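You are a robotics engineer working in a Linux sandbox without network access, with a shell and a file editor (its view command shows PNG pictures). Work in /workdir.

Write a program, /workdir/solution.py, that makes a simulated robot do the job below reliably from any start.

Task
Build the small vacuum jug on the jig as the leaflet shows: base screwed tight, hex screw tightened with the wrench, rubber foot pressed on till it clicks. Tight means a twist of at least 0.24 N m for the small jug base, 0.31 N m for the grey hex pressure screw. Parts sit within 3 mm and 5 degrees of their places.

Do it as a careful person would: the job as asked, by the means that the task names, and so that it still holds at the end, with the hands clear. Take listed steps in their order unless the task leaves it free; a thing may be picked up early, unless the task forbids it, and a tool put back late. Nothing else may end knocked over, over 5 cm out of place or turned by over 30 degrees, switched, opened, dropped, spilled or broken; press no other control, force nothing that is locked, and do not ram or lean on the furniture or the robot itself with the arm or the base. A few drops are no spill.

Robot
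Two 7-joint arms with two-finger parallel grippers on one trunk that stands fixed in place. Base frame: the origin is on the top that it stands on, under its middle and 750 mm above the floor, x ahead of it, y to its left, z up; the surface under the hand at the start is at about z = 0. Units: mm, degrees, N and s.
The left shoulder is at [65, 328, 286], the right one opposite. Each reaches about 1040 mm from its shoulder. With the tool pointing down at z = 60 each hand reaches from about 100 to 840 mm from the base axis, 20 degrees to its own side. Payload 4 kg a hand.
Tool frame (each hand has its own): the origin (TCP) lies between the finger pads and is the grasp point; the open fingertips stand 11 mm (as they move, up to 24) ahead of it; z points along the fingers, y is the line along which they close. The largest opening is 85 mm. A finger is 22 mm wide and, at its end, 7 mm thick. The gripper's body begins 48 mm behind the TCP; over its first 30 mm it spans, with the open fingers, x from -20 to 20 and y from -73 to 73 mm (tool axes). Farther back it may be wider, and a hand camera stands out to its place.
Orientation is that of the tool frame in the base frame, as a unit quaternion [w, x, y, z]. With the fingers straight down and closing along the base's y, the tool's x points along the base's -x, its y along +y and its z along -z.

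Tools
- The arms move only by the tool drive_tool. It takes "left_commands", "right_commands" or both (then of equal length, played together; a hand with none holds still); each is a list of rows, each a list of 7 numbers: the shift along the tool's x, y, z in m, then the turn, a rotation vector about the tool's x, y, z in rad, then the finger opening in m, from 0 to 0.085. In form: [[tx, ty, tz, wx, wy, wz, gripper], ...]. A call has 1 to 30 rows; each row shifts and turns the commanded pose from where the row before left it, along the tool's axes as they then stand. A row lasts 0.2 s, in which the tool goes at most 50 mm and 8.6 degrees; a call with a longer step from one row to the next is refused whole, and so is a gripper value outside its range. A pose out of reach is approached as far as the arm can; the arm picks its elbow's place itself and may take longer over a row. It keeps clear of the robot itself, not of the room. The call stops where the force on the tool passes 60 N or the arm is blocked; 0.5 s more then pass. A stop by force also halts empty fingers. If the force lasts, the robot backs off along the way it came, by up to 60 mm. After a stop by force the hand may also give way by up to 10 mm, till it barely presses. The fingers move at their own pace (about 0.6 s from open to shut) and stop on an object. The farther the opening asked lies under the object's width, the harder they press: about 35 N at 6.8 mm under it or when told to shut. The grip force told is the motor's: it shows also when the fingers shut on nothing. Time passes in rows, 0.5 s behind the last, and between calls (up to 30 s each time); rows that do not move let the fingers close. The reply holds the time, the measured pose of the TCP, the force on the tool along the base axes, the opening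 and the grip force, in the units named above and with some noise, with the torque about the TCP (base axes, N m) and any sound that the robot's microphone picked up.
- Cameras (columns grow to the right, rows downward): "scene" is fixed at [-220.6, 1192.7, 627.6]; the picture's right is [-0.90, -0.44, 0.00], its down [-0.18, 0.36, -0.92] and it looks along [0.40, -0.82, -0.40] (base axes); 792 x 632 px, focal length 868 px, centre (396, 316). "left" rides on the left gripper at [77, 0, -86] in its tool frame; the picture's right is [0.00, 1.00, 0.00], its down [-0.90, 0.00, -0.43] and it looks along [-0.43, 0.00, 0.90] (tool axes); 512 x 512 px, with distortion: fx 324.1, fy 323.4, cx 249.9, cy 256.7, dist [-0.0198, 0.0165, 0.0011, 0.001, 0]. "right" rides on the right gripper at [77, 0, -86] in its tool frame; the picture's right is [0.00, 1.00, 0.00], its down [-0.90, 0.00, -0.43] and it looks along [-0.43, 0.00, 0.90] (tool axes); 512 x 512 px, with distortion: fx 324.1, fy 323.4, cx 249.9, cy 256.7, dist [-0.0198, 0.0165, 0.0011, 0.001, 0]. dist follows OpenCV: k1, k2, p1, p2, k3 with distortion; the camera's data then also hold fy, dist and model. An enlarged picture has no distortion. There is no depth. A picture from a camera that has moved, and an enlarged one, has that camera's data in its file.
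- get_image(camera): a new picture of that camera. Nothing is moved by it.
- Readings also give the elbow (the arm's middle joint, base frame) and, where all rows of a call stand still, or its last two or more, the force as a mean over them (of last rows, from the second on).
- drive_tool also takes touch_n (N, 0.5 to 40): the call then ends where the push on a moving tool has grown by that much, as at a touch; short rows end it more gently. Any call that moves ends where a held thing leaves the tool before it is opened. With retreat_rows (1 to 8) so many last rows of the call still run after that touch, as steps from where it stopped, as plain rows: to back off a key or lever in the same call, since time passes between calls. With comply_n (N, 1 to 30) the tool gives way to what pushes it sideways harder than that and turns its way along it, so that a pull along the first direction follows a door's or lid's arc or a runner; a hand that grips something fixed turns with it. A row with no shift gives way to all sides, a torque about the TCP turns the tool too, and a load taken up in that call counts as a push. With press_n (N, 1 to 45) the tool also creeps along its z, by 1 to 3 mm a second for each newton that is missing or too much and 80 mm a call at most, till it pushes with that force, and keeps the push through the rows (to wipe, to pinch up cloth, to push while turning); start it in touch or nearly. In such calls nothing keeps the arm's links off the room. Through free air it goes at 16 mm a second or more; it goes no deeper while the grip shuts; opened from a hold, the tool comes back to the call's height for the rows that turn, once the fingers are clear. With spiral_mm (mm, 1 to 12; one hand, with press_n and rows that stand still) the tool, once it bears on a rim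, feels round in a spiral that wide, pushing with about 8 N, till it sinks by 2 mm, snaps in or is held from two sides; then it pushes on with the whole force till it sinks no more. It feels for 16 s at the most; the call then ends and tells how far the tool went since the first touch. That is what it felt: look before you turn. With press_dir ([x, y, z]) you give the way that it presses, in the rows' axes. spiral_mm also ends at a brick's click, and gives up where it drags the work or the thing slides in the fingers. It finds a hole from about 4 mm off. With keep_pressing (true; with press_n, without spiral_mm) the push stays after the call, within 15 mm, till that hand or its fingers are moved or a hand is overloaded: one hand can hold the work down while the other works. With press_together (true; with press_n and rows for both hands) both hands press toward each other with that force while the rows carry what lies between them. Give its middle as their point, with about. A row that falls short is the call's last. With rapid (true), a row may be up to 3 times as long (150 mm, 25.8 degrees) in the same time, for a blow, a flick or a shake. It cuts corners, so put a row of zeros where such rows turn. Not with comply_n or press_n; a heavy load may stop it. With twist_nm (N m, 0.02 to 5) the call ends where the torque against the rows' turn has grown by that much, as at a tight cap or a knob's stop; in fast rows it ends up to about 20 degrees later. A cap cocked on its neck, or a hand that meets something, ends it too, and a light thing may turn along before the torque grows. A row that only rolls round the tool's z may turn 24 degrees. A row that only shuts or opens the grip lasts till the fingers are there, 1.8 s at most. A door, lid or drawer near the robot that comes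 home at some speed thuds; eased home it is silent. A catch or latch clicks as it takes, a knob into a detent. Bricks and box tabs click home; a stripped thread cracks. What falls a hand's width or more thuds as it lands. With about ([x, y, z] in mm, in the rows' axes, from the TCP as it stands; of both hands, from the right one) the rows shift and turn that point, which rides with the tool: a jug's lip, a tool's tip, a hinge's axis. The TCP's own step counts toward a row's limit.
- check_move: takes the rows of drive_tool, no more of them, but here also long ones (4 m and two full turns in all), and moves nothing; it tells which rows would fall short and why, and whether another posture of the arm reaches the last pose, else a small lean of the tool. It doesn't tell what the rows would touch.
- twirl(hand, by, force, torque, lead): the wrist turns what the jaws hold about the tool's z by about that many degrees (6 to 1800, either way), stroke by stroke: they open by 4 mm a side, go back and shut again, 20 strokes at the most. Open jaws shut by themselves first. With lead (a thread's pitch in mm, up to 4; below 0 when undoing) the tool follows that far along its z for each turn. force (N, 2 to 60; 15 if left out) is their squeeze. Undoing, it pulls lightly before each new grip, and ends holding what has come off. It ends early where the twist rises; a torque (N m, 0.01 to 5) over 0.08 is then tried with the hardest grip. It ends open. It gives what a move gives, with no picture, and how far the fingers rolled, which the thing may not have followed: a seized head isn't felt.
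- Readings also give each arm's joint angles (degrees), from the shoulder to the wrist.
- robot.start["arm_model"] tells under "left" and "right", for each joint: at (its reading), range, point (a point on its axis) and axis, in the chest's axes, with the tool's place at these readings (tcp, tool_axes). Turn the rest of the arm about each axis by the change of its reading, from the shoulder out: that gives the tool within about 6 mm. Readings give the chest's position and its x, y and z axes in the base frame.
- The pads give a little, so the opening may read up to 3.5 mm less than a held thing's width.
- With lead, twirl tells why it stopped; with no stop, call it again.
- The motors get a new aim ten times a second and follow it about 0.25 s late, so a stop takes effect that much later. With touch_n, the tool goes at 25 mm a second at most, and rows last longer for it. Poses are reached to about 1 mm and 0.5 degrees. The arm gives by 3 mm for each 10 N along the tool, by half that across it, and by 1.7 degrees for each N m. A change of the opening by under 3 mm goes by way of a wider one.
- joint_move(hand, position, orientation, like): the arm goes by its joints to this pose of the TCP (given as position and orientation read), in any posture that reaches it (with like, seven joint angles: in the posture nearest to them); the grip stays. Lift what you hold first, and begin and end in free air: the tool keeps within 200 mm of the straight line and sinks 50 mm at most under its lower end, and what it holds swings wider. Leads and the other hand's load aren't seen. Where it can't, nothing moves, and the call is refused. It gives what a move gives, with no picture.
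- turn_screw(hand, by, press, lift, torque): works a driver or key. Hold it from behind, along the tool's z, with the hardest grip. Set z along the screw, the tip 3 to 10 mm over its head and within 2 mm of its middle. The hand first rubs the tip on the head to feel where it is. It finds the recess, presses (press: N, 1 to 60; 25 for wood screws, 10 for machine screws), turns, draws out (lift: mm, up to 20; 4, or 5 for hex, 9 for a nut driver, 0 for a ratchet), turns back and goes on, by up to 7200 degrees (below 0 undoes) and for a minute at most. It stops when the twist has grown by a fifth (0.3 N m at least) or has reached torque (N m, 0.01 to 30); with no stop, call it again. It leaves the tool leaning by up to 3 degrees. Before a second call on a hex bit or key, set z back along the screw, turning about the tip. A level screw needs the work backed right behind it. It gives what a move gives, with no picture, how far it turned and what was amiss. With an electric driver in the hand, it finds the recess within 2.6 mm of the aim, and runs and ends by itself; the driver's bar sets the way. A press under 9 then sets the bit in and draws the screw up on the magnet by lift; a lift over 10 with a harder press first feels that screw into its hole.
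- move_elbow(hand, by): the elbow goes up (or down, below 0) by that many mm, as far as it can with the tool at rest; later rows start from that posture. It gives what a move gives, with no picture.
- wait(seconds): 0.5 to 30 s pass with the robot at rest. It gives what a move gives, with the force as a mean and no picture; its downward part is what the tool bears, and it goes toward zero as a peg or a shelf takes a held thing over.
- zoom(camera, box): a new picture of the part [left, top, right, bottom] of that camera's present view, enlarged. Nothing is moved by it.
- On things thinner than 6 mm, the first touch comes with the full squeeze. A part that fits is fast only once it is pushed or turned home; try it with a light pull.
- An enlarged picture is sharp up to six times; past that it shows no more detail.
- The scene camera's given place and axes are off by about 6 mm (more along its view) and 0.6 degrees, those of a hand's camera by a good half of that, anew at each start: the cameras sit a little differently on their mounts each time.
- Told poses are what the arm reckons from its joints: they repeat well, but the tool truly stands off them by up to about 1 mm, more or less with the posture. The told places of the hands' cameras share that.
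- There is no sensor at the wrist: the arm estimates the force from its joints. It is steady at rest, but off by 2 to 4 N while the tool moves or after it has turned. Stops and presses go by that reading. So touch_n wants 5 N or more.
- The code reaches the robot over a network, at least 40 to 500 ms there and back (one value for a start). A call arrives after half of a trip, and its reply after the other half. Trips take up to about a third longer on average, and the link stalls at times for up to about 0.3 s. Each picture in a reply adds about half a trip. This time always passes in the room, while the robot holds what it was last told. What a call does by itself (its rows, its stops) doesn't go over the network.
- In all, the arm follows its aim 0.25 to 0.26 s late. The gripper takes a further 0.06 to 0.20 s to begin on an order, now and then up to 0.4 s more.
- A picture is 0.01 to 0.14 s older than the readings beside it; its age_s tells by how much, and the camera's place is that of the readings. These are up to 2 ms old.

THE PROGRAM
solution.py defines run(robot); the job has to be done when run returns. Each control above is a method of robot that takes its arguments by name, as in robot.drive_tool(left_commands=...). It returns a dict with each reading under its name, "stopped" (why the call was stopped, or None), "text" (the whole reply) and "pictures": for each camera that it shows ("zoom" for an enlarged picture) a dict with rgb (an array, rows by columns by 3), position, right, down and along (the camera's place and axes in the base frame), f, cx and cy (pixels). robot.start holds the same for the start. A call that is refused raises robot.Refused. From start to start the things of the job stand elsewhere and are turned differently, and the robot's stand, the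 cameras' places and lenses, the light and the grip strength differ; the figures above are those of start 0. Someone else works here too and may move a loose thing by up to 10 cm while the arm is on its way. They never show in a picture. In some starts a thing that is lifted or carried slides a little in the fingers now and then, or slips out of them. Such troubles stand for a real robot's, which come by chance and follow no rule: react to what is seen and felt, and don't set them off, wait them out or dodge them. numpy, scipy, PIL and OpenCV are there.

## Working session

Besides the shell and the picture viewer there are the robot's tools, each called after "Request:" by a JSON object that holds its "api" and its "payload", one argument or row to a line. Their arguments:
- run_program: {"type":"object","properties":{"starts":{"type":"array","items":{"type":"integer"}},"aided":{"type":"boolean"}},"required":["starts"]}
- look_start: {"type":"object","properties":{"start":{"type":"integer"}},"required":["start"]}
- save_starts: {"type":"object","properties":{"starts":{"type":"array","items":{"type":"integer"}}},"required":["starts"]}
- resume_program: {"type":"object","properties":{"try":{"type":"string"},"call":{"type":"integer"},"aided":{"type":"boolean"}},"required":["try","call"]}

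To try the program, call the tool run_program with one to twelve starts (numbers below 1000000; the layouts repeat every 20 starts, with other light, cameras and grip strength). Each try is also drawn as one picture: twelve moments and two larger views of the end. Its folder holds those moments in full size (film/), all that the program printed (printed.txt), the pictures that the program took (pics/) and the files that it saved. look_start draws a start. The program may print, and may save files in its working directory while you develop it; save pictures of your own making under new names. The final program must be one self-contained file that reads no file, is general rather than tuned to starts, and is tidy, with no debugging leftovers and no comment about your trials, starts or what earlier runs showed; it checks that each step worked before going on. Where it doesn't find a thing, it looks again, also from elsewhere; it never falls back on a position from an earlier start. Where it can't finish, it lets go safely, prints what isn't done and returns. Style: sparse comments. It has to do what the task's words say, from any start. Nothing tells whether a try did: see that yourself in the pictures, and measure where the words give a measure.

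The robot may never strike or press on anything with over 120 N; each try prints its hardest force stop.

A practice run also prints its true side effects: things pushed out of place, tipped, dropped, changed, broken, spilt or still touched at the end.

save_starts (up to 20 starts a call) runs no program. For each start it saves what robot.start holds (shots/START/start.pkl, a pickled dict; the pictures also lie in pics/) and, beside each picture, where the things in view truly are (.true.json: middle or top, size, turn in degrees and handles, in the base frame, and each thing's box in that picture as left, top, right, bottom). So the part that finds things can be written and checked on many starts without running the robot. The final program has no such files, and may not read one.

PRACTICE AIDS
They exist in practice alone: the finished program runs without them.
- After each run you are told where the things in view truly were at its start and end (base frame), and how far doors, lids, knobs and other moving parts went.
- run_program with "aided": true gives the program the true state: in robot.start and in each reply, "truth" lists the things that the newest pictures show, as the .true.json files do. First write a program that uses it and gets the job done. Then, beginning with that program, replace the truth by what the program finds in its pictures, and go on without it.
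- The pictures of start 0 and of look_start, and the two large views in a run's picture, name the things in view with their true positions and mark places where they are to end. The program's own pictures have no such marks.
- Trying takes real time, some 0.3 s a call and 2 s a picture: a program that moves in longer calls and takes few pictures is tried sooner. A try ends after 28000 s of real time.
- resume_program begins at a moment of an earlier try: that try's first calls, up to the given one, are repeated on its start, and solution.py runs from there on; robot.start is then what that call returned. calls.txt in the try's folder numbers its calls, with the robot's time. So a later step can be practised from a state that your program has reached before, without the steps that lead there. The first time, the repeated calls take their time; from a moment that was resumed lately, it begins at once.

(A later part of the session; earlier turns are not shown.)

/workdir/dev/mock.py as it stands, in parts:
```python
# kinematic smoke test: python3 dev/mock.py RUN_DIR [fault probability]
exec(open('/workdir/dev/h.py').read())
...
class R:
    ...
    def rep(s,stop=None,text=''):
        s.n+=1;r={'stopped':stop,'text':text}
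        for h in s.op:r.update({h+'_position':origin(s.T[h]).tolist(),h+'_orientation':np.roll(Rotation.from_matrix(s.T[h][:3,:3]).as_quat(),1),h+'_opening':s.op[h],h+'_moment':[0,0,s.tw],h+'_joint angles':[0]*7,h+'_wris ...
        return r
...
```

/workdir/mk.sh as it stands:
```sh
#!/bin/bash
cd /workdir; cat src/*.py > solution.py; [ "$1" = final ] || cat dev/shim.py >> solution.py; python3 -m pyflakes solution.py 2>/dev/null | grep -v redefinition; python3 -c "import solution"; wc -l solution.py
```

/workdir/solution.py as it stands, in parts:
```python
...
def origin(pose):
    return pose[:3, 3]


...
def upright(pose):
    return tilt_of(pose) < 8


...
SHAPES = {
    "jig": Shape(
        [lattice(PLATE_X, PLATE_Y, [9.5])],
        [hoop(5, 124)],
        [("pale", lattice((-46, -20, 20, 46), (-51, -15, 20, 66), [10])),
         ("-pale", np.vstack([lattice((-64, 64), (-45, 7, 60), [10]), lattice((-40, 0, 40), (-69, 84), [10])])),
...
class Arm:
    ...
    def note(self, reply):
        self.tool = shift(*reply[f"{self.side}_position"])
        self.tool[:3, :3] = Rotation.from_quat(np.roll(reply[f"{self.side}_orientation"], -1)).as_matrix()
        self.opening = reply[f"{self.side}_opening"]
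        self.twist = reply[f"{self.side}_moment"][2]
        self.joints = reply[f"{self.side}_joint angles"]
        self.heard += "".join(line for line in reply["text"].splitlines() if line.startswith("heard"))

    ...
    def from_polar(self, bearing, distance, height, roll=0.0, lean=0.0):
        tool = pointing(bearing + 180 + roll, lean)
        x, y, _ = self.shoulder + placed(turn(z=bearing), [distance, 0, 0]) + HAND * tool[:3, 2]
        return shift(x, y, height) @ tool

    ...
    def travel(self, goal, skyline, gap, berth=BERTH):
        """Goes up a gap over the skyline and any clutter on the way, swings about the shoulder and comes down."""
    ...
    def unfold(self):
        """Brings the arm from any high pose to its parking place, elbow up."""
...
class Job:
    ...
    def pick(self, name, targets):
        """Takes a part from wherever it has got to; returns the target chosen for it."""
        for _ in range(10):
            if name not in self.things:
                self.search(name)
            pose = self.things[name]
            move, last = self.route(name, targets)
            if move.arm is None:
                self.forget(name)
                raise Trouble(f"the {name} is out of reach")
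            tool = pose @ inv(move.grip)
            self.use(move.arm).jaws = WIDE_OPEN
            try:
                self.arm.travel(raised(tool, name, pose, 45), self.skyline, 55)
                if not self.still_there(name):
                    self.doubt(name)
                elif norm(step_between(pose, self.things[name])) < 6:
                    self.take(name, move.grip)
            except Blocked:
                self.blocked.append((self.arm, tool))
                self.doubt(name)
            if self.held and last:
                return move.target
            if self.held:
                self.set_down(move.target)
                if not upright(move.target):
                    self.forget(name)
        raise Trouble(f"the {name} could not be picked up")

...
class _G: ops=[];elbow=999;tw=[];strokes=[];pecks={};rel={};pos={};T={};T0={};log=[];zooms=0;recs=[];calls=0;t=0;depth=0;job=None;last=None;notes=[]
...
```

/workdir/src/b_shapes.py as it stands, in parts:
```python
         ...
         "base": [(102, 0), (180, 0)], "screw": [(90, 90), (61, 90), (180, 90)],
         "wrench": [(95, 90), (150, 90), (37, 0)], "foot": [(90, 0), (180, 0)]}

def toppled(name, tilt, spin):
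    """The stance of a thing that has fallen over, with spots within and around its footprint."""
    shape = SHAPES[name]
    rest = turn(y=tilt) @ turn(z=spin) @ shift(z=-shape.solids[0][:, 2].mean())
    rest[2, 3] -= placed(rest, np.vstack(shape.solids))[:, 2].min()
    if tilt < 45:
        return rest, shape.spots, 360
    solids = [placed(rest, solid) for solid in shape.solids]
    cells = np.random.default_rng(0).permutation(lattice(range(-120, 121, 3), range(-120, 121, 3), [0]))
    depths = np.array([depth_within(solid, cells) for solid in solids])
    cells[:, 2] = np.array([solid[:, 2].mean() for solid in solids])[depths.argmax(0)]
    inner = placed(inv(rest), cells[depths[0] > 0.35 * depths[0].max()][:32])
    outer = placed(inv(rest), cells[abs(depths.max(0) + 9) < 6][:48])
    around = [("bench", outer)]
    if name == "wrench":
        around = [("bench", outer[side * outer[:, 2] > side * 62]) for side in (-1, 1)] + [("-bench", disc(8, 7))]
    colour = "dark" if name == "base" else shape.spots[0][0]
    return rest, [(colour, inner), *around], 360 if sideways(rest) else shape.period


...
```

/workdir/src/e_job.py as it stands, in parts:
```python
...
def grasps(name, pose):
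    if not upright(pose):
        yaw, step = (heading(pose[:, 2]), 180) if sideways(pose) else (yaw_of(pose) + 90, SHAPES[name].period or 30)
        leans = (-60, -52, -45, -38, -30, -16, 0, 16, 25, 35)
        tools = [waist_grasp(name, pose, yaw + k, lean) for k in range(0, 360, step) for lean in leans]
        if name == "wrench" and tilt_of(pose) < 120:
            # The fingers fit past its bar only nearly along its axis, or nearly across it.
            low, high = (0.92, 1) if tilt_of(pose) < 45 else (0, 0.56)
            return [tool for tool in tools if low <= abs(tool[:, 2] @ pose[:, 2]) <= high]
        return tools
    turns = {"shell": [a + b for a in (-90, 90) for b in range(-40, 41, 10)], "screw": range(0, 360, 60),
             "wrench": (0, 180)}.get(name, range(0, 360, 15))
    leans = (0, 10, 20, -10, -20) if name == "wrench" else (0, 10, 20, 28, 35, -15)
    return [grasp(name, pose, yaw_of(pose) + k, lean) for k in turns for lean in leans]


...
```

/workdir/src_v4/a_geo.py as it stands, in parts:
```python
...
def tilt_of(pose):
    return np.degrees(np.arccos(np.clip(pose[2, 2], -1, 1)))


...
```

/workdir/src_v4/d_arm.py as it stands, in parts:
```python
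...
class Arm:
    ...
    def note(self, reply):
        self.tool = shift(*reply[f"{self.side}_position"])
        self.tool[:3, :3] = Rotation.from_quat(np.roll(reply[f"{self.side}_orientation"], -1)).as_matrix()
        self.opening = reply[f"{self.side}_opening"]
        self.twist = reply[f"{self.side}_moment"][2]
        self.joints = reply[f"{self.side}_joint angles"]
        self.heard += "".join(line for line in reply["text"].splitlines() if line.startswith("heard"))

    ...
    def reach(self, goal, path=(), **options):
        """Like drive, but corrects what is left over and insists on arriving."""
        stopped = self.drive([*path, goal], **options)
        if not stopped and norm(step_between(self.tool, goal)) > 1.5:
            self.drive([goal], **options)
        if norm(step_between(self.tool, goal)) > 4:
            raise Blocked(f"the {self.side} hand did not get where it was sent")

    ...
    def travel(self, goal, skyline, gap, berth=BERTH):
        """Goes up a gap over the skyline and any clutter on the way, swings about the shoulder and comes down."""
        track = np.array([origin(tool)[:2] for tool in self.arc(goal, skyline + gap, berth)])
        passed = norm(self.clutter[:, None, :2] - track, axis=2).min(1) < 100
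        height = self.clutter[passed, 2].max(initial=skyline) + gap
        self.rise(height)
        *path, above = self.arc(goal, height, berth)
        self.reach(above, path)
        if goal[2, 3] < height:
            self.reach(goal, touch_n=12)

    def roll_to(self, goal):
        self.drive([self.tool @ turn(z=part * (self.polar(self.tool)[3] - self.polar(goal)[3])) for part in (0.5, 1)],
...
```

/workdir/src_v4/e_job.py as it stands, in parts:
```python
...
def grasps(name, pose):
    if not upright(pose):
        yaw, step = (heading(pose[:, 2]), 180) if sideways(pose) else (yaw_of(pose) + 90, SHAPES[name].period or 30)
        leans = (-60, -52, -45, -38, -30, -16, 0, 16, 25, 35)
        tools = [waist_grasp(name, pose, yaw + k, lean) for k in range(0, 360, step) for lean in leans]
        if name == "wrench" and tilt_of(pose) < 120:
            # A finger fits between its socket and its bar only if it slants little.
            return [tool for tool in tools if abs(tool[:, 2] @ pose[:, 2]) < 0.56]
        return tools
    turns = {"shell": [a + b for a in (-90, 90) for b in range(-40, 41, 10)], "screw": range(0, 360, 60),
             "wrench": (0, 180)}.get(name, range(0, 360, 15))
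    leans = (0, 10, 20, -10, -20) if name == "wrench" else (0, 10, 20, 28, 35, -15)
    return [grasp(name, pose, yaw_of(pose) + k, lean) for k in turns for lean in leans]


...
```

```bash
cd /workdir && python - <<'EOF'
import sys;sys.path.insert(0,'dev');from ed import *
sub(S,''', (37, 0)]''',''']''')
sub(S,'''    if tilt < 45:
        return rest, shape.spots, 360
''','')
sub(J,'''            # The fingers fit past its bar only nearly along its axis, or nearly across it.
            low, high = (0.92, 1) if tilt_of(pose) < 45 else (0, 0.56)
            return [tool for tool in tools if low <= abs(tool[:, 2] @ pose[:, 2]) <= high]
''','''            # A finger fits between its socket and its bar only if it slants little.
            return [tool for tool in tools if abs(tool[:, 2] @ pose[:, 2]) < 0.56]
''')
EOF
grep -n "ELBOW\|leaflet\|MOVED\|SLIDE\|took\|EXC [a-z_]* .*Blocked" runs/036_start1/log.txt | cut -c1-175 | head -60
```

```text
14:[55 139s]  took wrench op 36.1 [ -1  28 -14 123  13  31  38] Twre[401, -274, 60] y-119 t0 z24
17:[60 148s]   MOVED wrench [ 80.0 -22.0  -9.0] Twre[498, -276, 32] y-84 t149 z-10 tool [ 419.8 -242.3   56.7]
24:[82 219s]  took wrench op 42.5 [ 10  27   4 124  -6  13   5] Twre[498, -276, 57] y-84 t149 z15
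32:[112 294s]  took wrench op 42.5 [-19  54  32  82 -33  88  -2] Twre[432, -507, 57] y-151 t149 z16
39:[142 376s]  took wrench op 36.7 [   8   48   19  102   27   51 -134] Twre[425, -544, 45] y-30 t95 z21
40:[143 378s]    SLIDE wrench [-3.0 -0.1  3.1 -3.0] tool [ 435.5 -528.4  215.7]
46:[160 422s]  took wrench op 36.1 [-38  35 -16 108  15  39  14] Twre[439, -525, 61] y-179 t0 z25
48:[162 426s]    SLIDE wrench [-118.0  215.3  176.3   95.0] tool [ 406.1 -304.2  213.7]
58:[186 487s]  took wrench op 36.7 [-30  41 -10  97  10  43 -49] Twre[508, -530, 45] y-154 t95 z21
65:[218 558s]  took wrench op 36.7 [  65   56  -15   80   75   37 -101] Twre[401, -313, 41] y-121 t94 z17
66:[220 565s]     SLIDE wrench [  0.8   1.2   2.1 -90.0] tool [192.8 127.3 215.7]
72:[240 609s]  took wrench op 36.1 [ 49  45 -42  99  37  51  12] Twre[180, 120, 61] y-60 t0 z25
74:[241 611s]   SLIDE wrench [  2.3 -58.5 175.1  95.0] tool [179.0 120.9 214.5]
83:[268 688s]  took wrench op 36.7 [ 56  42 -39 109  38  43 -83] Twre[127, 94, 46] y-57 t95 z20
91:[297 772s]   EXC reach  Blocked('the left hand did not get where it was sent') 
92:[297 772s]  EXC take ('wrench',) Blocked('the left hand did not get where it was sent') 
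97:[322 849s]  took wrench op 36.7 [ 53  47 -36  96  35  49 -16] Twre[180, 147, 45] y-1 t95 z20
105:[352 927s]  took wrench op 36.7 [ 51  51 -48 122  50  72 -17] Twre[193, 142, 45] y-30 t95 z21
106:[357 946s]    ELBOW left [478.9, 298.0, 260.9] [349.2, -244.0, 58.6] [5.8, 94.3, -80.7, 82.5, 42.2, 35.6, 61.6]
107:[358 947s]    ELBOW left [479.0, 298.0, 258.1] [349.0, -244.4, 55.8] [5.9, 94.7, -80.6, 82.4, 42.2, 35.5, 62.0]
109:[359 948s]    ELBOW left [478.8, 299.2, 255.0] [349.2, -243.9, 55.5] [5.6, 95.1, -80.8, 82.4, 42.1, 35.5, 62.3]
114:[374 981s]  took wrench op 36.1 [  9  23  -7 133   7  24 -51] Twre[340, -260, 61] y-30 t0 z25
116:[377 990s]    SLIDE wrench [-0.5 -0.3 71.0  0.0] tool [ 401.3 -272.2  125.1]
126:[401 1034s]  took wrench op 36.1 [ -2  28 -14 123  13  30  39] Twre[402, -273, 61] y61 t0 z25
128:[404 1041s]    SLIDE wrench [-2.1  0.7 63.3  0.0] tool [ 402.7 -271.9  117.1]
138:[427 1086s]  took wrench op 36.1 [ -1  28 -13 123  12  30  38] Twre[402, -276, 60] y60 t0 z24
140:[428 1088s]   SLIDE wrench [ 27.6  -3.7 155.1  37.0] tool [ 401.3 -274.3  217.5]
142:[429 1089s]    SLIDE wrench [ 27.0 -84.4   6.0 113.0] tool [ 401.5 -272.5  211.0]
152:[454 1153s]  took wrench op 42.5 [ 47  40 -14 106  24   6 -10] Twre[351, -181, 56] y21 t149 z15
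159:[484 1227s]  took wrench op 36.7 [ 70  43 -35 138  62  57 -11] Twre[203, 152, 44] y120 t95 z20
160:[486 1234s]     SLIDE wrench [  1.2  -1.3   4.6 -92.0] tool [ 348.0 -246.1  217.6]
166:[506 1281s]  took wrench op 36.1 [  3  23 -13 134  12  24 -55] Twre[340, -263, 60] y151 t0 z25
168:[509 1288s]    SLIDE wrench [-23.1  56.5 140.2  95.0] tool [ 403.8 -273.2  180.1]
178:[533 1343s]  took wrench op 36.7 [ -8  34 -13 115  13  33 -31] Twre[441, -321, 44] y-108 t95 z20
187:[568 1425s]   EXC reach  Blocked('the left hand did not get where it was sent') 
188:[568 1425s]  EXC take ('wrench',) Blocked('the left hand did not get where it was sent') 
192:[593 1486s]  took wrench op 36.7 [ 39  64 -24  61 -16  46 -98] Twre[369, -321, 42] y-30 t94 z18
198:[615 1549s]  took wrench op 36.1 [-10  25 -29 133  26  27 -70] Twre[340, -264, 60] y150 t0 z24
```

```bash
cd /workdir && grep -o "^elbow [0-9]*" runs/0[23]*/printed.txt | awk -F'[: ]' '{print $3, $1}' | sort -n | head -12 | sed 's/runs.//;s/.printed.txt//' | tr '\n' ';'; echo; sed -n 100,112p runs/036_start1/log.txt | cut -c1-200; sed -n '352,360p' runs/036_start1/calls.txt | cut -c1-150
```

```text
112 027_start46;167 027_start57;189 026_start40;255 036_start1;278 031_start10;310 028_start38;310 029_start3;318 026_start31;341 026_start38;361 028_start60;366 028_start63;371 028_start70;
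[330 868s]  set [212.4 176.1  23.8] y-120.0 t95 ['Twre[194, 143, 20] y-30 t95 z-4']
[339 888s]   spot wrench 340 [211.6 174.4  23.8] y-120.7 t95 ['11t95', '11t95', '11t95', '5t150'] Twre[194, 143, 20] y-30 t95 z-4 # 25
[346 905s]   spot wrench 35 [212.1 174.1  23.8] y-120.2 t95 ['11t95', '11t95', '3t150', '2t150'] Twre[194, 143, 20] y-30 t95 z-4 # 26
[346 905s]   plan wrench 17.8 left pick [-84.5 359.2  34.1 -35.8  35.0] place [-39.3 544.6  54.7 -80.7 -60.0] [ 340.0 -260.0    0.0] y-30.0 t0
[350 925s]     ! ['r17: touch'] [183.6, 125.2, 36.3] F [1.3, -1.1, -0.5] Mz 0.28 op 50.4 
[352 927s]  took wrench op 36.7 [ 51  51 -48 122  50  72 -17] Twre[193, 142, 45] y-30 t95 z21
[357 946s]    ELBOW left [478.9, 298.0, 260.9] [349.2, -244.0, 58.6] [5.8, 94.3, -80.7, 82.5, 42.2, 35.6, 61.6]
[358 947s]    ELBOW left [479.0, 298.0, 258.1] [349.0, -244.4, 55.8] [5.9, 94.7, -80.6, 82.4, 42.2, 35.5, 62.0]
[358 947s]    ! ['r4: touch'] [349.0, -244.4, 55.8] F [-1.7, 1.1, -2.9] Mz 0.3 op 36.7 Twre[340, -260, 37] y-30 t3 z0
[359 948s]    ELBOW left [478.8, 299.2, 255.0] [349.2, -243.9, 55.5] [5.6, 95.1, -80.8, 82.4, 42.1, 35.5, 62.3]
[359 948s]    ! ['r4: touch'] [349.2, -243.9, 55.5] F [-0.3, -0.4, -3.6] Mz 0.13 op 36.7 Twre[340, -260, 37] y-30 t2 z0
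[363 953s]  set [ 340.0 -260.0    0.0] y-30.0 t0 ['Twre[340, -259, 36] y-30 t0 z0']
[363 953s]   plan wrench 1.0 right pick [ 14.0 288.6  54.4 -44.0   0.0] place [  9.5 346.6  54.4  51.4   0.0] [ 401.9 -272.9    0.0] y60.9 t0
352 927.4 s drive_tool
353 928.8 s drive_tool
354 934.4 s drive_tool
355 935.1 s drive_tool
356 938.9 s drive_tool
357 945.5 s drive_tool
358 946.8 s drive_tool
359 948.3 s drive_tool
360 949.4 s drive_tool
```

```bash
cd /workdir && grep -l move_elbow dev/*.py runs/*/solution.py 2>/dev/null | head -3; cat > dev/e_elbow.py <<'EOF'


def _run(robot):
    job=Job(robot)
    for a in job.arms:a.unfold()
    arm=job.arms[0]
    def show(t):print(t,np.array(arm.joints).round().astype(int),_G.last['left_elbow'][2],origin(arm.tool),_G.t)
    for P in [(-84,359,-36,35),(-39,544,-80,-60),(-60,360,-50,-30),(-51,532,73,53),(10,300,0,0),(-47,545,-110,-67),(-80,250,20,28)]:
        arm.travel(arm.from_polar(P[0],P[1],300,*P[2:]),250,50);show('at')
        try:
            r=robot.move_elbow(hand='left',by=200);arm.note(r);show('  up');print('    ',[l for l in r['text'].split('\n') if 'elbow' in l and '_elbow' not in l],r['stopped'])
        except robot.Refused as e:print('refused',e)
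EOF
./mk.sh; cat dev/e_elbow.py >> solution.py
```

```text
1466 solution.py
```

Request:
{"api": "run_program", "payload": {
  "starts": [1],
  "aided": true
}}

```text
start 1: the program ran to its end; ended at 73 s after 24 calls; force stops 0; side effects: none; picture: runs/037_start1/film.png
truly, at the start (base frame, mm): small jug shell middle [379.0, 82.0, 53.0], turned 41.0 degrees; small seal ring middle [385.0, 286.0, 37.0], turned -90.0 degrees; small glass liner middle [498.0, 293.0, 66.0], turned 16.0 degrees; red rubber cushion middle [291.0, 266.0, 7.0], turned 124.0 degrees; small jug base middle [181.0, -60.0, 38.0], turned 53.0 degrees; grey hex pressure screw middle [299.0, -450.0, 11.0], turned 169.0 degrees; grey rubber foot middle [170.0, -334.0, 11.0], turned 17.0 degrees; leaflet middle [609.0, -134.0, 133.0], turned -87.0 degrees; bench socket wrench middle [401.0, -274.0, 36.0], turned -119.0 degrees
truly, at the end (base frame, mm): small jug shell middle [379.0, 82.0, 53.0], turned 41.0 degrees; small seal ring middle [385.0, 286.0, 37.0], turned -90.0 degrees; small glass liner middle [498.0, 293.0, 66.0], turned 16.0 degrees; red rubber cushion middle [291.0, 266.0, 7.0], turned 124.0 degrees; small jug base middle [181.0, -60.0, 38.0], turned 53.0 degrees; grey hex pressure screw middle [299.0, -450.0, 11.0], turned 169.0 degrees; grey rubber foot middle [170.0, -334.0, 11.0], turned 17.0 degrees; bench socket wrench middle [401.0, -274.0, 36.0], turned -119.0 degrees
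at [ 42  19 -55 105  27  98  16] 685.9 [186.4 126.4 300.8] 25.8
  up [ 49  16 -44 105  25  96  21] 691.9 [186.6 126.9 300.8] 27.0
     [] None
at [  9  56 -63  78 -12  44  80] 527.2 [ 353.4 -247.1  300.6] 32.7
  up [ 28  42 -19  79 -56  60 107] 601.2 [ 353.3 -247.1  300.9] 35.2
     [] None
at [ 52  10 -10 105 -28  48  65] 699.9 [ 185.8 -127.2  299.9] 38.7
  up [ 52  10 -10 105 -28  48  65] 699.9 [ 186.0 -127.2  299.8] 39.6
     [] None
at [ 58  37  12  80 -55  92 -56] 622.0 [ 165.4 -176.2  299.8] 46.0
  up [ 58  37  12  80 -55  92 -56] 622.0 [ 165.4 -176.2  300.3] 46.8
     [] None
at [ 23  -1  33 109   0  72   0] 707.1 [355.9 381.6 300.5] 53.2
  up [ 23  -1  34 109   0  72   0] 707.1 [355.7 381.7 300.4] 54.0
     [] None
at [ 51  43   7  82 -63  96 131] 595.2 [ 168.8 -179.9  299.0] 62.3
  up [ 51  43   7  82 -63  96 131] 595.2 [ 168.8 -179.9  299.3] 63.2
     [] None
at [ 73  -5  -6 119 -10  92 -17] 704.9 [ 30.2 209.4 299.9] 72.1
  up [ 73  -5  -6 120 -10  92 -17] 705.1 [ 30.2 209.5 299.7] 72.9
     [] None
elbow 527 cpu 0 []
```

```bash
cd /workdir && python - <<'EOF'
import sys;sys.path.insert(0,'dev');from ed import *
sub(A,'''        self.heard += ''','''        self.elbow = reply[f"{self.side}_elbow"]
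        self.heard += ''')
sub(A,'''        self.reach(above, path)
''','''        self.reach(above, path)
        if self.elbow[2] < above[2, 3] + 280:
            with suppress(self.robot.Refused):
                self.note(self.robot.move_elbow(hand=self.side, by=200))
''')
sub('dev/mock.py',"h+'_joint angles':[0]*7,","h+'_joint angles':[0]*7,h+'_elbow':[0,0,900],")
EOF
./mk.sh; python dev/mock.py runs/033_start220 2>&1 | tail -2
```

```text
1470 solution.py
The jug is built.
341 calls 9 s
```

```bash
cd /workdir && python - <<'EOF'
import sys;sys.path.insert(0,'dev');from ed import *
sub(A,'if self.elbow[2] < above[2, 3] + 280:','if self.elbow[2] < 520:')
EOF
./mk.sh
```

```text
1470 solution.py
```

Request:
{"api": "run_program", "payload": {
  "starts": [240,241,242,243,244,245,246,247,248,249,250,251],
  "aided": true
}}

```text
start 240: the program ran to its end; ended at 1001 s after 495 calls; force stops 0; side effects: none; picture: runs/038_start240/film.png
truly, at the start (base frame, mm): small jug shell middle [295.0, 240.0, 53.0], turned 17.0 degrees; small seal ring middle [385.0, 486.0, 37.0], turned -90.0 degrees; small glass liner middle [378.0, 275.0, 29.0], turned -174.0 degrees; red rubber cushion middle [485.0, 370.0, 7.0], turned 145.0 degrees; small jug base middle [294.0, -4.0, 38.0], turned -98.0 degrees; grey hex pressure screw middle [272.0, -89.0, 11.0], turned 160.0 degrees; grey rubber foot middle [397.0, -298.0, 11.0], turned -42.0 degrees; bench socket wrench middle [448.0, -107.0, 36.0], turned -91.0 degrees; leaflet middle [593.0, 79.0, 133.0], turned -89.0 degrees; box of rubber feet middle [645.0, -320.0, 35.0], turned -94.0 degrees
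truly, at the end (base frame, mm): small jug shell middle [325.0, 152.0, 63.0], turned -92.0 degrees; small seal ring middle [324.0, 140.0, 26.0], turned -159.0 degrees; small glass liner middle [324.0, 140.0, 95.0], turned 136.0 degrees; red rubber cushion middle [324.0, 139.0, 159.0], turned 99.0 degrees; small jug base middle [324.0, 140.0, 144.0], turned -80.0 degrees; grey rubber foot middle [324.0, 140.0, 185.0], turned 17.0 degrees
The jug is built.
elbow 480 cpu 48 ['h0', 'via liner 90>90', 'search liner', 'via liner 90>0'] b7 b5 b31 b89 s2 w0 w-4 w18 w48 w73

start 241: the program ran to its end; ended at 1042 s after 552 calls; force stops 0; side effects: none; picture: runs/038_start241/film.png
truly, at the start (base frame, mm): small jug shell middle [379.0, 82.0, 53.0], turned 41.0 degrees; small seal ring middle [385.0, 286.0, 37.0], turned -90.0 degrees; small glass liner middle [498.0, 293.0, 66.0], turned 16.0 degrees; red rubber cushion middle [291.0, 266.0, 7.0], turned 124.0 degrees; small jug base middle [181.0, -60.0, 38.0], turned 53.0 degrees; grey rubber foot middle [170.0, -334.0, 11.0], turned 17.0 degrees; bench socket wrench middle [401.0, -274.0, 36.0], turned -119.0 degrees; leaflet middle [609.0, -134.0, 133.0], turned -87.0 degrees; box of rubber feet middle [645.0, -520.0, 35.0], turned -94.0 degrees
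truly, at the end (base frame, mm): small jug shell middle [325.0, -48.0, 63.0], turned -92.0 degrees; small seal ring middle [325.0, -59.0, 26.0], turned -131.0 degrees; small glass liner middle [325.0, -60.0, 95.0], turned -44.0 degrees; red rubber cushion middle [325.0, -60.0, 159.0], turned 99.0 degrees; small jug base middle [324.0, -60.0, 144.0], turned 32.0 degrees; grey rubber foot middle [324.0, -60.0, 185.0], turned -27.0 degrees; bench socket wrench middle [402.0, -271.0, 36.0], turned -119.0 degrees
Trying again: a part slipped out of the fingers.
Trying again: the handle is not between the pins.
The jug is built.
elbow 454 cpu 67 ['slide shell [ 52   7 183  83]', 'search shell', 'via shell 83>0', 'h0', 'slide ring [ 1  0 -2  0]', 'moved screw 68', 'search screw', 'slide screw [0 1 4 0]'] b15 b14 b43 b56 s-2 w0 w2 w9 w65 w150

start 242: the program ran to its end; ended at 879 s after 480 calls; force stops 0; side effects: none; picture: runs/038_start242/film.png
truly, at the start (base frame, mm): small jug shell middle [235.0, 137.0, 53.0], turned 23.0 degrees; small seal ring middle [385.0, 386.0, 37.0], turned -90.0 degrees; small glass liner middle [273.0, 329.0, 66.0], turned 13.0 degrees; red rubber cushion middle [487.0, 422.0, 7.0], turned -5.0 degrees; small jug base middle [307.0, -104.0, 38.0], turned -171.0 degrees; grey hex pressure screw middle [393.0, -67.0, 11.0], turned 4.0 degrees; grey rubber foot middle [142.0, -252.0, 11.0], turned -100.0 degrees; bench socket wrench middle [407.0, -263.0, 36.0], turned -70.0 degrees; leaflet middle [563.0, 112.0, 133.0], turned -96.0 degrees
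truly, at the end (base frame, mm): small jug shell middle [324.0, 52.0, 63.0], turned -92.0 degrees; small seal ring middle [324.0, 40.0, 26.0], turned -155.0 degrees; small glass liner middle [324.0, 40.0, 95.0], turned -13.0 degrees; red rubber cushion middle [324.0, 40.0, 159.0], turned -74.0 degrees; small jug base middle [324.0, 40.0, 144.0], turned -174.0 degrees; grey hex pressure screw middle [324.0, 40.0, 178.0], turned -91.0 degrees; grey rubber foot middle [324.0, 40.0, 185.0], turned -120.0 degrees; bench socket wrench middle [405.0, -263.0, 36.0], turned -70.0 degrees
The jug is built.
elbow 481 cpu 34 ['h0', 'slide wrench [ 1 -1  4  0]'] b1 b6 b36 b56 s5 w12 w-8 w-1 w31 w35 w70 w65

start 243: the program ran to its end; ended at 975 s after 465 calls; force stops 0; side effects: none; picture: runs/038_start243/film.png
truly, at the start (base frame, mm): small jug shell middle [253.0, 354.0, 53.0], turned -90.0 degrees; small seal ring middle [385.0, 286.0, 37.0], turned -90.0 degrees; small glass liner middle [211.0, 210.0, 66.0], turned 41.0 degrees; red rubber cushion middle [272.0, 120.0, 7.0], turned -142.0 degrees; small jug base middle [162.0, -69.0, 38.0], turned 111.0 degrees; grey hex pressure screw middle [235.0, -334.0, 11.0], turned -90.0 degrees; grey rubber foot middle [136.0, -214.0, 11.0], turned -34.0 degrees; leaflet middle [553.0, -28.0, 133.0], turned -91.0 degrees; box of cushions middle [655.0, 410.0, 30.0], turned -85.0 degrees; bench socket wrench middle [369.0, -277.0, 36.0], turned -108.0 degrees
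truly, at the end (base frame, mm): small jug shell middle [324.0, -49.0, 63.0], turned -92.0 degrees; small seal ring middle [324.0, -61.0, 26.0], turned -133.0 degrees; red rubber cushion middle [325.0, -60.0, 159.0], turned -167.0 degrees; small jug base middle [324.0, -60.0, 144.0], turned 89.0 degrees; grey rubber foot middle [324.0, -60.0, 185.0], turned -34.0 degrees; bench socket wrench middle [368.0, -276.0, 36.0], turned -108.0 degrees
The jug is built.
elbow 477 cpu 33 ['h0'] b11 b7 b39 b87 s3 w4 w6 w3 w69 w66

start 244: the program ran to its end; ended at 959 s after 501 calls; force stops 0; side effects: none; picture: runs/038_start244/film.png
truly, at the start (base frame, mm): small jug shell middle [69.0, 197.0, 53.0], turned 111.0 degrees; small seal ring middle [335.0, 336.0, 37.0], turned -90.0 degrees; small glass liner middle [366.0, -169.0, 66.0], turned -135.0 degrees; red rubber cushion middle [338.0, 151.0, 7.0], turned -83.0 degrees; small jug base middle [128.0, 2.0, 38.0], turned 41.0 degrees; grey hex pressure screw middle [163.0, -271.0, 11.0], turned -172.0 degrees; grey rubber foot middle [332.0, -464.0, 11.0], turned -140.0 degrees; leaflet middle [569.0, -10.0, 133.0], turned -90.0 degrees; box of rubber feet middle [595.0, -470.0, 35.0], turned -94.0 degrees; bench socket wrench middle [241.0, -232.0, 36.0], turned -83.0 degrees
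truly, at the end (base frame, mm): small jug shell middle [275.0, 1.0, 63.0], turned -92.0 degrees; small seal ring middle [275.0, -10.0, 26.0], turned -157.0 degrees; small glass liner middle [274.0, -10.0, 95.0], turned -115.0 degrees; red rubber cushion middle [274.0, -10.0, 159.0], turned -104.0 degrees; small jug base middle [274.0, -10.0, 144.0], turned 61.0 degrees; grey rubber foot middle [274.0, -10.0, 184.0], turned -58.0 degrees; bench socket wrench middle [241.0, -234.0, 36.0], turned -83.0 degrees; box of rubber feet middle [595.0, -470.0, 35.0], turned -94.0 degrees
The jug is built.
elbow 449 cpu 37 ['h-1', 'moved foot 73', 'search foot'] b0 b0 b35 b-1 b118 s-2 w7 w16 w0 w67 w88

start 245: the program ran to its end; ended at 987 s after 494 calls; force stops 0; side effects: none; picture: runs/038_start245/film.png
truly, at the start (base frame, mm): small jug shell middle [152.0, 97.0, 53.0], turned 150.0 degrees; small seal ring middle [385.0, 286.0, 37.0], turned -90.0 degrees; small glass liner middle [358.0, 112.0, 66.0], turned 72.0 degrees; red rubber cushion middle [217.0, 1.0, 7.0], turned 174.0 degrees; small jug base middle [201.0, -240.0, 38.0], turned 109.0 degrees; grey hex pressure screw middle [198.0, -445.0, 11.0], turned -151.0 degrees; grey rubber foot middle [199.0, -86.0, 11.0], turned -27.0 degrees; bench socket wrench middle [334.0, -274.0, 36.0], turned -98.0 degrees; leaflet middle [566.0, -76.0, 133.0], turned -85.0 degrees
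truly, at the end (base frame, mm): small jug shell middle [325.0, -48.0, 63.0], turned -92.0 degrees; small seal ring middle [324.0, -60.0, 26.0], turned -131.0 degrees; small glass liner middle [325.0, -60.0, 95.0], turned 50.0 degrees; small jug base middle [324.0, -60.0, 144.0], turned 127.0 degrees; grey rubber foot middle [324.0, -60.0, 185.0], turned -46.0 degrees; bench socket wrench middle [334.0, -273.0, 36.0], turned -98.0 degrees
Trying again: a part slipped out of the fingers.
The jug is built.
elbow 512 cpu 47 ['slide shell [-44  -7 160   0]', 'search shell', 'h-0', 'slide liner [-1  0  4  0]'] b0 b6 b34 b78 s8 w14 w9 w-1 w12 w35 w68 w75

start 246: the program ran to its end; ended at 866 s after 443 calls; force stops 0; side effects: none; picture: runs/038_start246/film.png
truly, at the start (base frame, mm): small jug shell middle [382.0, 119.0, 53.0], turned 134.0 degrees; small seal ring middle [385.0, 286.0, 37.0], turned -90.0 degrees; small glass liner middle [139.0, 192.0, 66.0], turned 174.0 degrees; red rubber cushion middle [207.0, 82.0, 7.0], turned -155.0 degrees; small jug base middle [321.0, -310.0, 38.0], turned -109.0 degrees; grey hex pressure screw middle [318.0, -204.0, 11.0], turned -98.0 degrees; grey rubber foot middle [274.0, -429.0, 11.0], turned -151.0 degrees; leaflet middle [596.0, 43.0, 133.0], turned -95.0 degrees; bench socket wrench middle [442.0, -311.0, 36.0], turned -108.0 degrees
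truly, at the end (base frame, mm): small jug shell middle [324.0, -48.0, 63.0], turned -92.0 degrees; small jug base middle [324.0, -60.0, 144.0], turned -70.0 degrees; grey rubber foot middle [324.0, -60.0, 185.0], turned -111.0 degrees; bench socket wrench middle [442.0, -309.0, 36.0], turned -109.0 degrees
The jug is built.
elbow 511 cpu 31 ['h-1'] b15 b-13 b27 b61 b116 s13 w-6 w-6 w12 w76 w60

start 247: the program ran to its end; ended at 873 s after 441 calls; force stops 0; side effects: none; picture: runs/038_start247/film.png
truly, at the start (base frame, mm): small jug shell middle [343.0, 201.0, 53.0], turned 121.0 degrees; small seal ring middle [385.0, 386.0, 37.0], turned -90.0 degrees; small glass liner middle [444.0, 71.0, 66.0], turned 47.0 degrees; red rubber cushion middle [196.0, 150.0, 7.0], turned -81.0 degrees; small jug base middle [234.0, -144.0, 38.0], turned -139.0 degrees; grey hex pressure screw middle [243.0, -4.0, 11.0], turned -93.0 degrees; grey rubber foot middle [242.0, -286.0, 11.0], turned -64.0 degrees; leaflet middle [615.0, 47.0, 133.0], turned -90.0 degrees; bench socket wrench middle [408.0, -245.0, 36.0], turned -79.0 degrees
truly, at the end (base frame, mm): small jug shell middle [324.0, 52.0, 63.0], turned -92.0 degrees; small seal ring middle [324.0, 40.0, 26.0], turned -172.0 degrees; small glass liner middle [324.0, 40.0, 95.0], turned 23.0 degrees; small jug base middle [324.0, 40.0, 144.0], turned -116.0 degrees; grey hex pressure screw middle [324.0, 40.0, 178.0], turned -64.0 degrees; grey rubber foot middle [324.0, 39.0, 185.0], turned -46.0 degrees; bench socket wrench middle [409.0, -243.0, 36.0], turned -79.0 degrees
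The jug is built.
elbow 477 cpu 31 ['slide shell [ 2 -1 -1  2]', 'h-0'] b4 b7 b43 b77 s0 w2 w9 w-2 w71 w78

start 248: the program ran to its end; ended at 959 s after 510 calls; force stops 0; side effects: none; picture: runs/038_start248/film.png
truly, at the start (base frame, mm): small jug shell middle [495.0, 329.0, 53.0], turned -63.0 degrees; small seal ring middle [385.0, 286.0, 37.0], turned -90.0 degrees; small glass liner middle [122.0, 234.0, 66.0], turned 30.0 degrees; red rubber cushion middle [293.0, 106.0, 7.0], turned -144.0 degrees; small jug base middle [432.0, -67.0, 38.0], turned 121.0 degrees; grey hex pressure screw middle [291.0, -339.0, 11.0], turned -25.0 degrees; grey rubber foot middle [299.0, -487.0, 11.0], turned 104.0 degrees; leaflet middle [594.0, 1.0, 133.0], turned -90.0 degrees; bench socket wrench middle [446.0, -321.0, 36.0], turned -96.0 degrees
truly, at the end (base frame, mm): small jug shell middle [325.0, -49.0, 63.0], turned -92.0 degrees; small seal ring middle [324.0, -60.0, 26.0], turned -113.0 degrees; red rubber cushion middle [325.0, -60.0, 159.0], turned -171.0 degrees; small jug base middle [324.0, -60.0, 144.0], turned 121.0 degrees; grey rubber foot middle [324.0, -60.0, 185.0], turned -174.0 degrees; bench socket wrench middle [441.0, -321.0, 36.0], turned -95.0 degrees
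Trying again: a part slipped out of the fingers.
The jug is built.
elbow 456 cpu 43 ['h1', 'slide ring [ 0  0 -2  0]', 'moved base 64', 'moved base 10', 'search base', 'slide base [0 0 5 1]', 'slide wrench [0 0 5 1]', 'slide wrench [-1  5 31  0]', 'search wrench', 'slide foot [ 0  0 -4  0]'] b18 b10 b3 b51 b77 s9 w-3 w0 w6 w12 w49 w81

start 249: the program ran to its end; ended at 936 s after 471 calls; force stops 0; side effects: none; picture: runs/038_start249/film.png
truly, at the start (base frame, mm): small jug shell middle [182.0, 56.0, 53.0], turned -112.0 degrees; small seal ring middle [335.0, 436.0, 37.0], turned -90.0 degrees; small glass liner middle [271.0, 273.0, 66.0], turned 143.0 degrees; red rubber cushion middle [394.0, 140.0, 7.0], turned -52.0 degrees; small jug base middle [137.0, 240.0, 38.0], turned -94.0 degrees; grey hex pressure screw middle [378.0, 40.0, 11.0], turned 169.0 degrees; grey rubber foot middle [246.0, -278.0, 11.0], turned -81.0 degrees; bench socket wrench middle [394.0, -117.0, 36.0], turned -101.0 degrees; leaflet middle [561.0, 108.0, 133.0], turned -90.0 degrees; box of cushions middle [605.0, 560.0, 30.0], turned -85.0 degrees
truly, at the end (base frame, mm): small jug shell middle [275.0, 102.0, 63.0], turned -92.0 degrees; small seal ring middle [275.0, 90.0, 26.0], turned -153.0 degrees; small glass liner middle [275.0, 90.0, 95.0], turned 114.0 degrees; red rubber cushion middle [275.0, 90.0, 159.0], turned -83.0 degrees; small jug base middle [274.0, 90.0, 144.0], turned -97.0 degrees; grey rubber foot middle [274.0, 89.0, 185.0], turned -64.0 degrees
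The jug is built.
elbow 470 cpu 34 ['h1', 'slide liner [2 0 4 0]', 'slide screw [0 0 4 0]', 'slide wrench [-1 -1  3  0]'] b2 b1 b41 b62 s5 w-4 w6 w0 w21 w68 w107

start 250: the program ran to its end; ended at 945 s after 457 calls; force stops 0; side effects: none; picture: runs/038_start250/film.png
truly, at the start (base frame, mm): small jug shell middle [446.0, 32.0, 53.0], turned -120.0 degrees; small seal ring middle [385.0, 286.0, 37.0], turned -90.0 degrees; small glass liner middle [498.0, 289.0, 66.0], turned 91.0 degrees; red rubber cushion middle [221.0, 108.0, 7.0], turned -96.0 degrees; small jug base middle [448.0, -120.0, 38.0], turned 149.0 degrees; bench socket wrench middle [357.0, -342.0, 36.0], turned -87.0 degrees; leaflet middle [619.0, -60.0, 133.0], turned -90.0 degrees; box of rubber feet middle [645.0, -520.0, 35.0], turned -94.0 degrees; box of cushions middle [655.0, 410.0, 30.0], turned -85.0 degrees
truly, at the end (base frame, mm): small jug shell middle [324.0, -48.0, 63.0], turned -92.0 degrees; small seal ring middle [324.0, -60.0, 26.0], turned -113.0 degrees; small glass liner middle [325.0, -60.0, 95.0], turned 29.0 degrees; small jug base middle [324.0, -60.0, 144.0], turned 167.0 degrees; grey rubber foot middle [324.0, -60.0, 185.0], turned -32.0 degrees; bench socket wrench middle [357.0, -342.0, 36.0], turned -87.0 degrees
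The jug is built.
elbow 484 cpu 31 ['h1'] b3 b5 b45 b81 s-2 w4 w11 w10 w59 w119

start 251: the program ran to its end; ended at 1138 s after 590 calls; force stops 0; side effects: none; picture: runs/038_start251/film.png
truly, at the start (base frame, mm): small seal ring middle [385.0, 286.0, 37.0], turned -90.0 degrees; small glass liner middle [456.0, 404.0, 66.0], turned -34.0 degrees; red rubber cushion middle [361.0, 104.0, 7.0], turned -105.0 degrees; small jug base middle [155.0, -143.0, 38.0], turned 47.0 degrees; grey hex pressure screw middle [194.0, -386.0, 11.0], turned -156.0 degrees; grey rubber foot middle [411.0, -124.0, 11.0], turned 169.0 degrees; leaflet middle [586.0, -41.0, 133.0], turned -84.0 degrees; bench socket wrench middle [398.0, -306.0, 36.0], turned -100.0 degrees; box of cushions middle [655.0, 410.0, 30.0], turned -85.0 degrees
truly, at the end (base frame, mm): small jug shell middle [324.0, -49.0, 63.0], turned -92.0 degrees; small seal ring middle [324.0, -60.0, 26.0], turned -142.0 degrees; small glass liner middle [325.0, -60.0, 95.0], turned -121.0 degrees; red rubber cushion middle [325.0, -60.0, 159.0], turned -130.0 degrees; small jug base middle [324.0, -60.0, 144.0], turned 65.0 degrees; grey rubber foot middle [324.0, -60.0, 185.0], turned -150.0 degrees; bench socket wrench middle [399.0, -303.0, 36.0], turned -100.0 degrees
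Trying again: a part slipped out of the fingers.
Trying again: a part slipped out of the fingers.
The jug is built.
elbow 453 cpu 59 ['h1', 'slide liner [-1  1  3  0]', 'slide wrench [ -4  41 211  48]', 'slide wrench [-18  64  21  47]', 'search wrench', 'via wrench 95>95', 'slide wrench [-4  0 16  0]', 'search wrench', 'via wrench 95>0'] b4 b11 b29 b84 b56 s-2 w10 w-1 w10 w21 w55 w38 w101
```

```bash
cd /workdir && grep -i "shell" runs/038_start241/log.txt | grep -v "EXC\|plan" | cut -c1-200 | sed -n 5,22p; grep -n "stroke base\|twist" runs/038_start244/log.txt | cut -c1-200 | head -9
```

```text
[54 124s]    SLIDE shell [ 52.0   7.2 183.4  83.0] tool [365.8  33.0 255.0]
[62 133s]    spot shell 340 [398.6  56.4  25.5] y-84.1 t83 ['15t83', '15t83', '15t83', '15t83'] Tshe[393, 2, 29] y7 t83 z-22 # 9
[70 150s]    spot shell 35 [400.1  56.9  25.5] y-84.4 t83 ['10t83', '10t83', '10t83', '10t83'] Tshe[393, 2, 29] y7 t83 z-22 # 10
[79 192s]   took shell op 70.8 [ -5  44 -36 117 -15  17  88] Tshe[394, 2, 54] y6 t84 z3
[83 204s]    inhand shell [ 200.2 -200.2   79.2] y-210.2 t0 [23, 7, 6, 5, 7, 8, 13, 16, 15, 23, 20, 14, 10, 4, 4, 4, 3, 5, 4] used [ 0.1 -0.7  0.0 -0.0 -4.0] Tshe[199, -189, 133] y-86 t1 z79 z# 24
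[97 230s]   sight shell True 0.33 [ 200.2 -200.2    0.0] y-216.9 t0 d [ 0.2 -0.2  0.0 -6.9] Tshe[199, -190, 53] y-82 t0 z0 z# 25
[101 234s]   sight shell True 0.33 [ 200.3 -200.0    0.0] y-218.2 t0 d [ 0.0  0.2  0.0 -1.3] Tshe[199, -190, 53] y-82 t0 z0 z# 26
[104 240s]   took shell op 71.6 [ 66  44 -16  80  13  58 -96] Tshe[199, -190, 75] y-82 t2 z20
[104 240s]  picked shell op 71.6 gf 26.8 [ 66  44 -16  80  13  58 -96]
[108 248s]  inhand shell [323.6 -58.4 153.6] y-0.1 t0 [23, 23, 10, 4, 23, 19, 8, 7, 8, 7] used [ 0.6 -0.3  0.0 -0.8 -1.0] Tshe[331, -66, 207] y136 t2 z152 z# 27
[113 262s]  lowered shell True [ 2.6 -1.4 -0.3] Tshe[334, -67, 63] y138 t2 z9
[118 267s]  sight shell True 0.34 [325.2 -59.6  10.0] y15.0 t0 d [ 1.2 -0.5  0.0 14.6] Tshe[334, -68, 63] y139 t0 z10 z# 28
[130 288s]   sight shell True 0.35 [326.6 -59.1  10.0] y-131.2 t0 d [ 1.0 -0.2  0.0  0.2] Tshe[334, -68, 63] y139 t0 z10 z# 32
[133 294s]   took shell op 71.6 [ 27  26 -24 114  15  44 -81] Tshe[335, -67, 88] y139 t0 z35
[133 294s]  picked shell op 71.6 gf 25.6 [ 27  26 -24 114  15  44 -81]
[137 301s]  inhand shell [325.6 -59.2 154.6] y0.1 t0 [39, 40, 15, 13, 40, 36, 17, 10, 12, 12] used [-0.3  1.4 -0.0 -0.1  0.8] Tshe[326, -49, 208] y-90 t0 z154 z# 33
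[142 315s]  lowered shell True [-1.2 -0.5 -0.0] Tshe[324, -49, 63] y-91 t0 z10
[147 319s]  sight shell True 0.32 [324.9 -59.7  10.0] y-0.5 t0 d [-0.8 -0.8  0.0 -0.5] Tshe[324, -48, 63] y-91 t0 z10 z# 34
58:[188 394s] stroke base 0.0 [-0.17, -0.21, -0.23, -0.21, -0.19, -0.21] Tbas[274, -11, 148] y-179 t0 z110 
59:[201 422s] stroke base 0.01 [0.19, 0.12, 0.16, 0.15, 0.17, 0.13] Tbas[274, -11, 146] y-58 t0 z108 
60:[214 450s] stroke base 0.35 [0.49, 0.48, 0.43, 0.13, 0.13, 0.09] Tbas[274, -10, 144] y62 t0 z106 
61:[218 459s]   ! ['r2: twist'] [273.4, -11.8, 181.5] F [1.8, 1.7, -0.2] Mz 0.05 op 51.5 
62:[228 472s] stroke base -0.02 [0.25, 0.2, 0.22, 0.22, 0.24, 0.26] Tbas[274, -10, 144] y61 t0 z106 
63:[232 479s]   ! ['r2: twist'] [272.6, -11.1, 181.4] F [-0.4, -0.6, -2.2] Mz -0.03 op 51.8 
64:[246 495s] stroke base 1.18 [0.99, 0.95, 0.98, -0.17, -0.27, -0.19] Tbas[274, -10, 144] y61 t0 z106 
98:[369 736s]   ! ['r17: twist'] [273.9, -10.9, 229.8] F [-0.3, 1.7, -1.9] Mz -0.2 op 36.0 
101:[400 769s]   ! ['r2: twist'] [273.7, -11.6, 229.8] F [1.4, 0.9, 1.2] Mz -0.11 op 36.7 
```

```bash
cd /workdir && python dev/t_spot2.py '0[23]*' close shell | tail -8 | cut -c1-400; python - <<'EOF'
import sys;sys.path.insert(0,'dev');from ed import *
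sub(S,"[(colour, inner), *around], 360","[(colour, inner), *around, *shape.marks[:1]], 360")
EOF
python dev/t_spot2.py '0[23]*' close shell | tail -8 | cut -c1-400;python dev/t_spot2.py '0[23]*' local shell | tail -8 | cut -c1-400
```

```text
027/46#14 close shell t 83 [412. -23.  30.] | 9:t83d22 9:t83d22 9:t83d22 9:t83d22 | true [7]
027/57#26 close shell t 91 [254. 277.  37.] | 4:t83d9 4:t83d22 3:t83d22 3:t83d22 | true []
038/241#10 close shell t 83 [393.   2.  29.] | 10:t83d23 9:t83d23 9:t83d23 9:t83d23 | true [7]
shell 21/12 13/12 23/13 13/2 22/15 13/11 22/13 20/11 23/13 22/14 13/2 20/14 21/15 17/2 7/9 14/4 0/4 22/12 20/12 16/2 12/2 9/2 14/8 17/11 19/16 11/8 17/12 18/12 17/6 4/3 5/2 7/10 12/2
time 9 9 7 8 6 5 5 6 6 7 8 6 7 7 6 9 9 8 6 8 6 7 3 3 9 8 9 8 7 6 6 7 9
false shell 2 1 2 2 2 2 2
Still running in the background as job /tmp/bash_jobs.1000/6da14f3c59e7 (pid 10117).
```

```bash
tail -n +7 /tmp/bash_jobs.1000/6da14f3c59e7/stdout
```

```text
027/57#26 close shell t 91 [254. 277.  37.] | 2:t83d10 1:t83d9 1:t83d16 0:t83d12 | true []
035/230#12 close shell t 97 [383.  30.  34.] | 3:t83d7 3:t83d8 2:t83d8 1:t83d7 | true [3]
038/241#10 close shell t 83 [393.   2.  29.] | 3:t83d3 2:t83d4 2:t83d4 1:t83d4 | true [3]
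shell 19/2 8/1 22/3 13/2 19/2 12/2 21/2 19/1 23/2 20/2 13/1 20/2 21/3 17/1 3/1 14/4 0/2 20/2 19/2 16/1 12/1 9/1 14/1 15/1 17/1 8/2 15/1 17/2 17/6 3/1 3/1 3/1 12/1
time 9 8 5 7 6 6 5 6 6 9 8 9 9 9 7 9 10 8 10 8 9 6 4 3 8 7 7 7 6 4 8 8 8
false shell 1 1 1 1 1 1 1
027/46#13 local shell t 83 [412. -23.  30.] | 3:t83d19 2:t83d22 2:t83d31 2:t83d16 | true [1]
027/48#15 local shell t 88 [705. 190.  29.] | 1:t83d337 0:t83d42 0:t83d42 0:t83d18 | true []
027/57#25 local shell t 91 [254. 277.  37.] | 2:t83d26 2:t83d26 2:t83d13 2:t83d24 | true [2]
shell 15/5 7/2 23/5 20/2 18/3 11/3 22/3 16/3 20/3 24/4 16/3 21/3 18/4 17/2 1/3 22/2 0/1 2/2 22/4 22/3 19/3 21/4 9/3 18/4 4/3 13/2 20/3 15/3 19/2 5/1 7/1 10/3 19/2
time 7 6 7 8 5 4 8 7 8 7 5 8 6 5 2 7 8 6 6 8 7 5 4 3 5 4 5 5 5 5 7 4 5
```

```bash
cd /workdir && python - <<'EOF'
import sys;sys.path.insert(0,'dev');from ed import *
sub(S,"[(colour, inner), *around, *shape.marks[:1]], 360","[(colour, inner), *around], 360")
sub(J,"                if not upright(move.target):\n","                if not upright(move.target) or SHAPES[name].marks:\n")
EOF
./mk.sh final; cp solution.py dev/sol_039_final.py; grep -n "truth\|_G\|open(" solution.py; awk 'length>125' solution.py | wc -l
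```

```text
1350 solution.py
4
```

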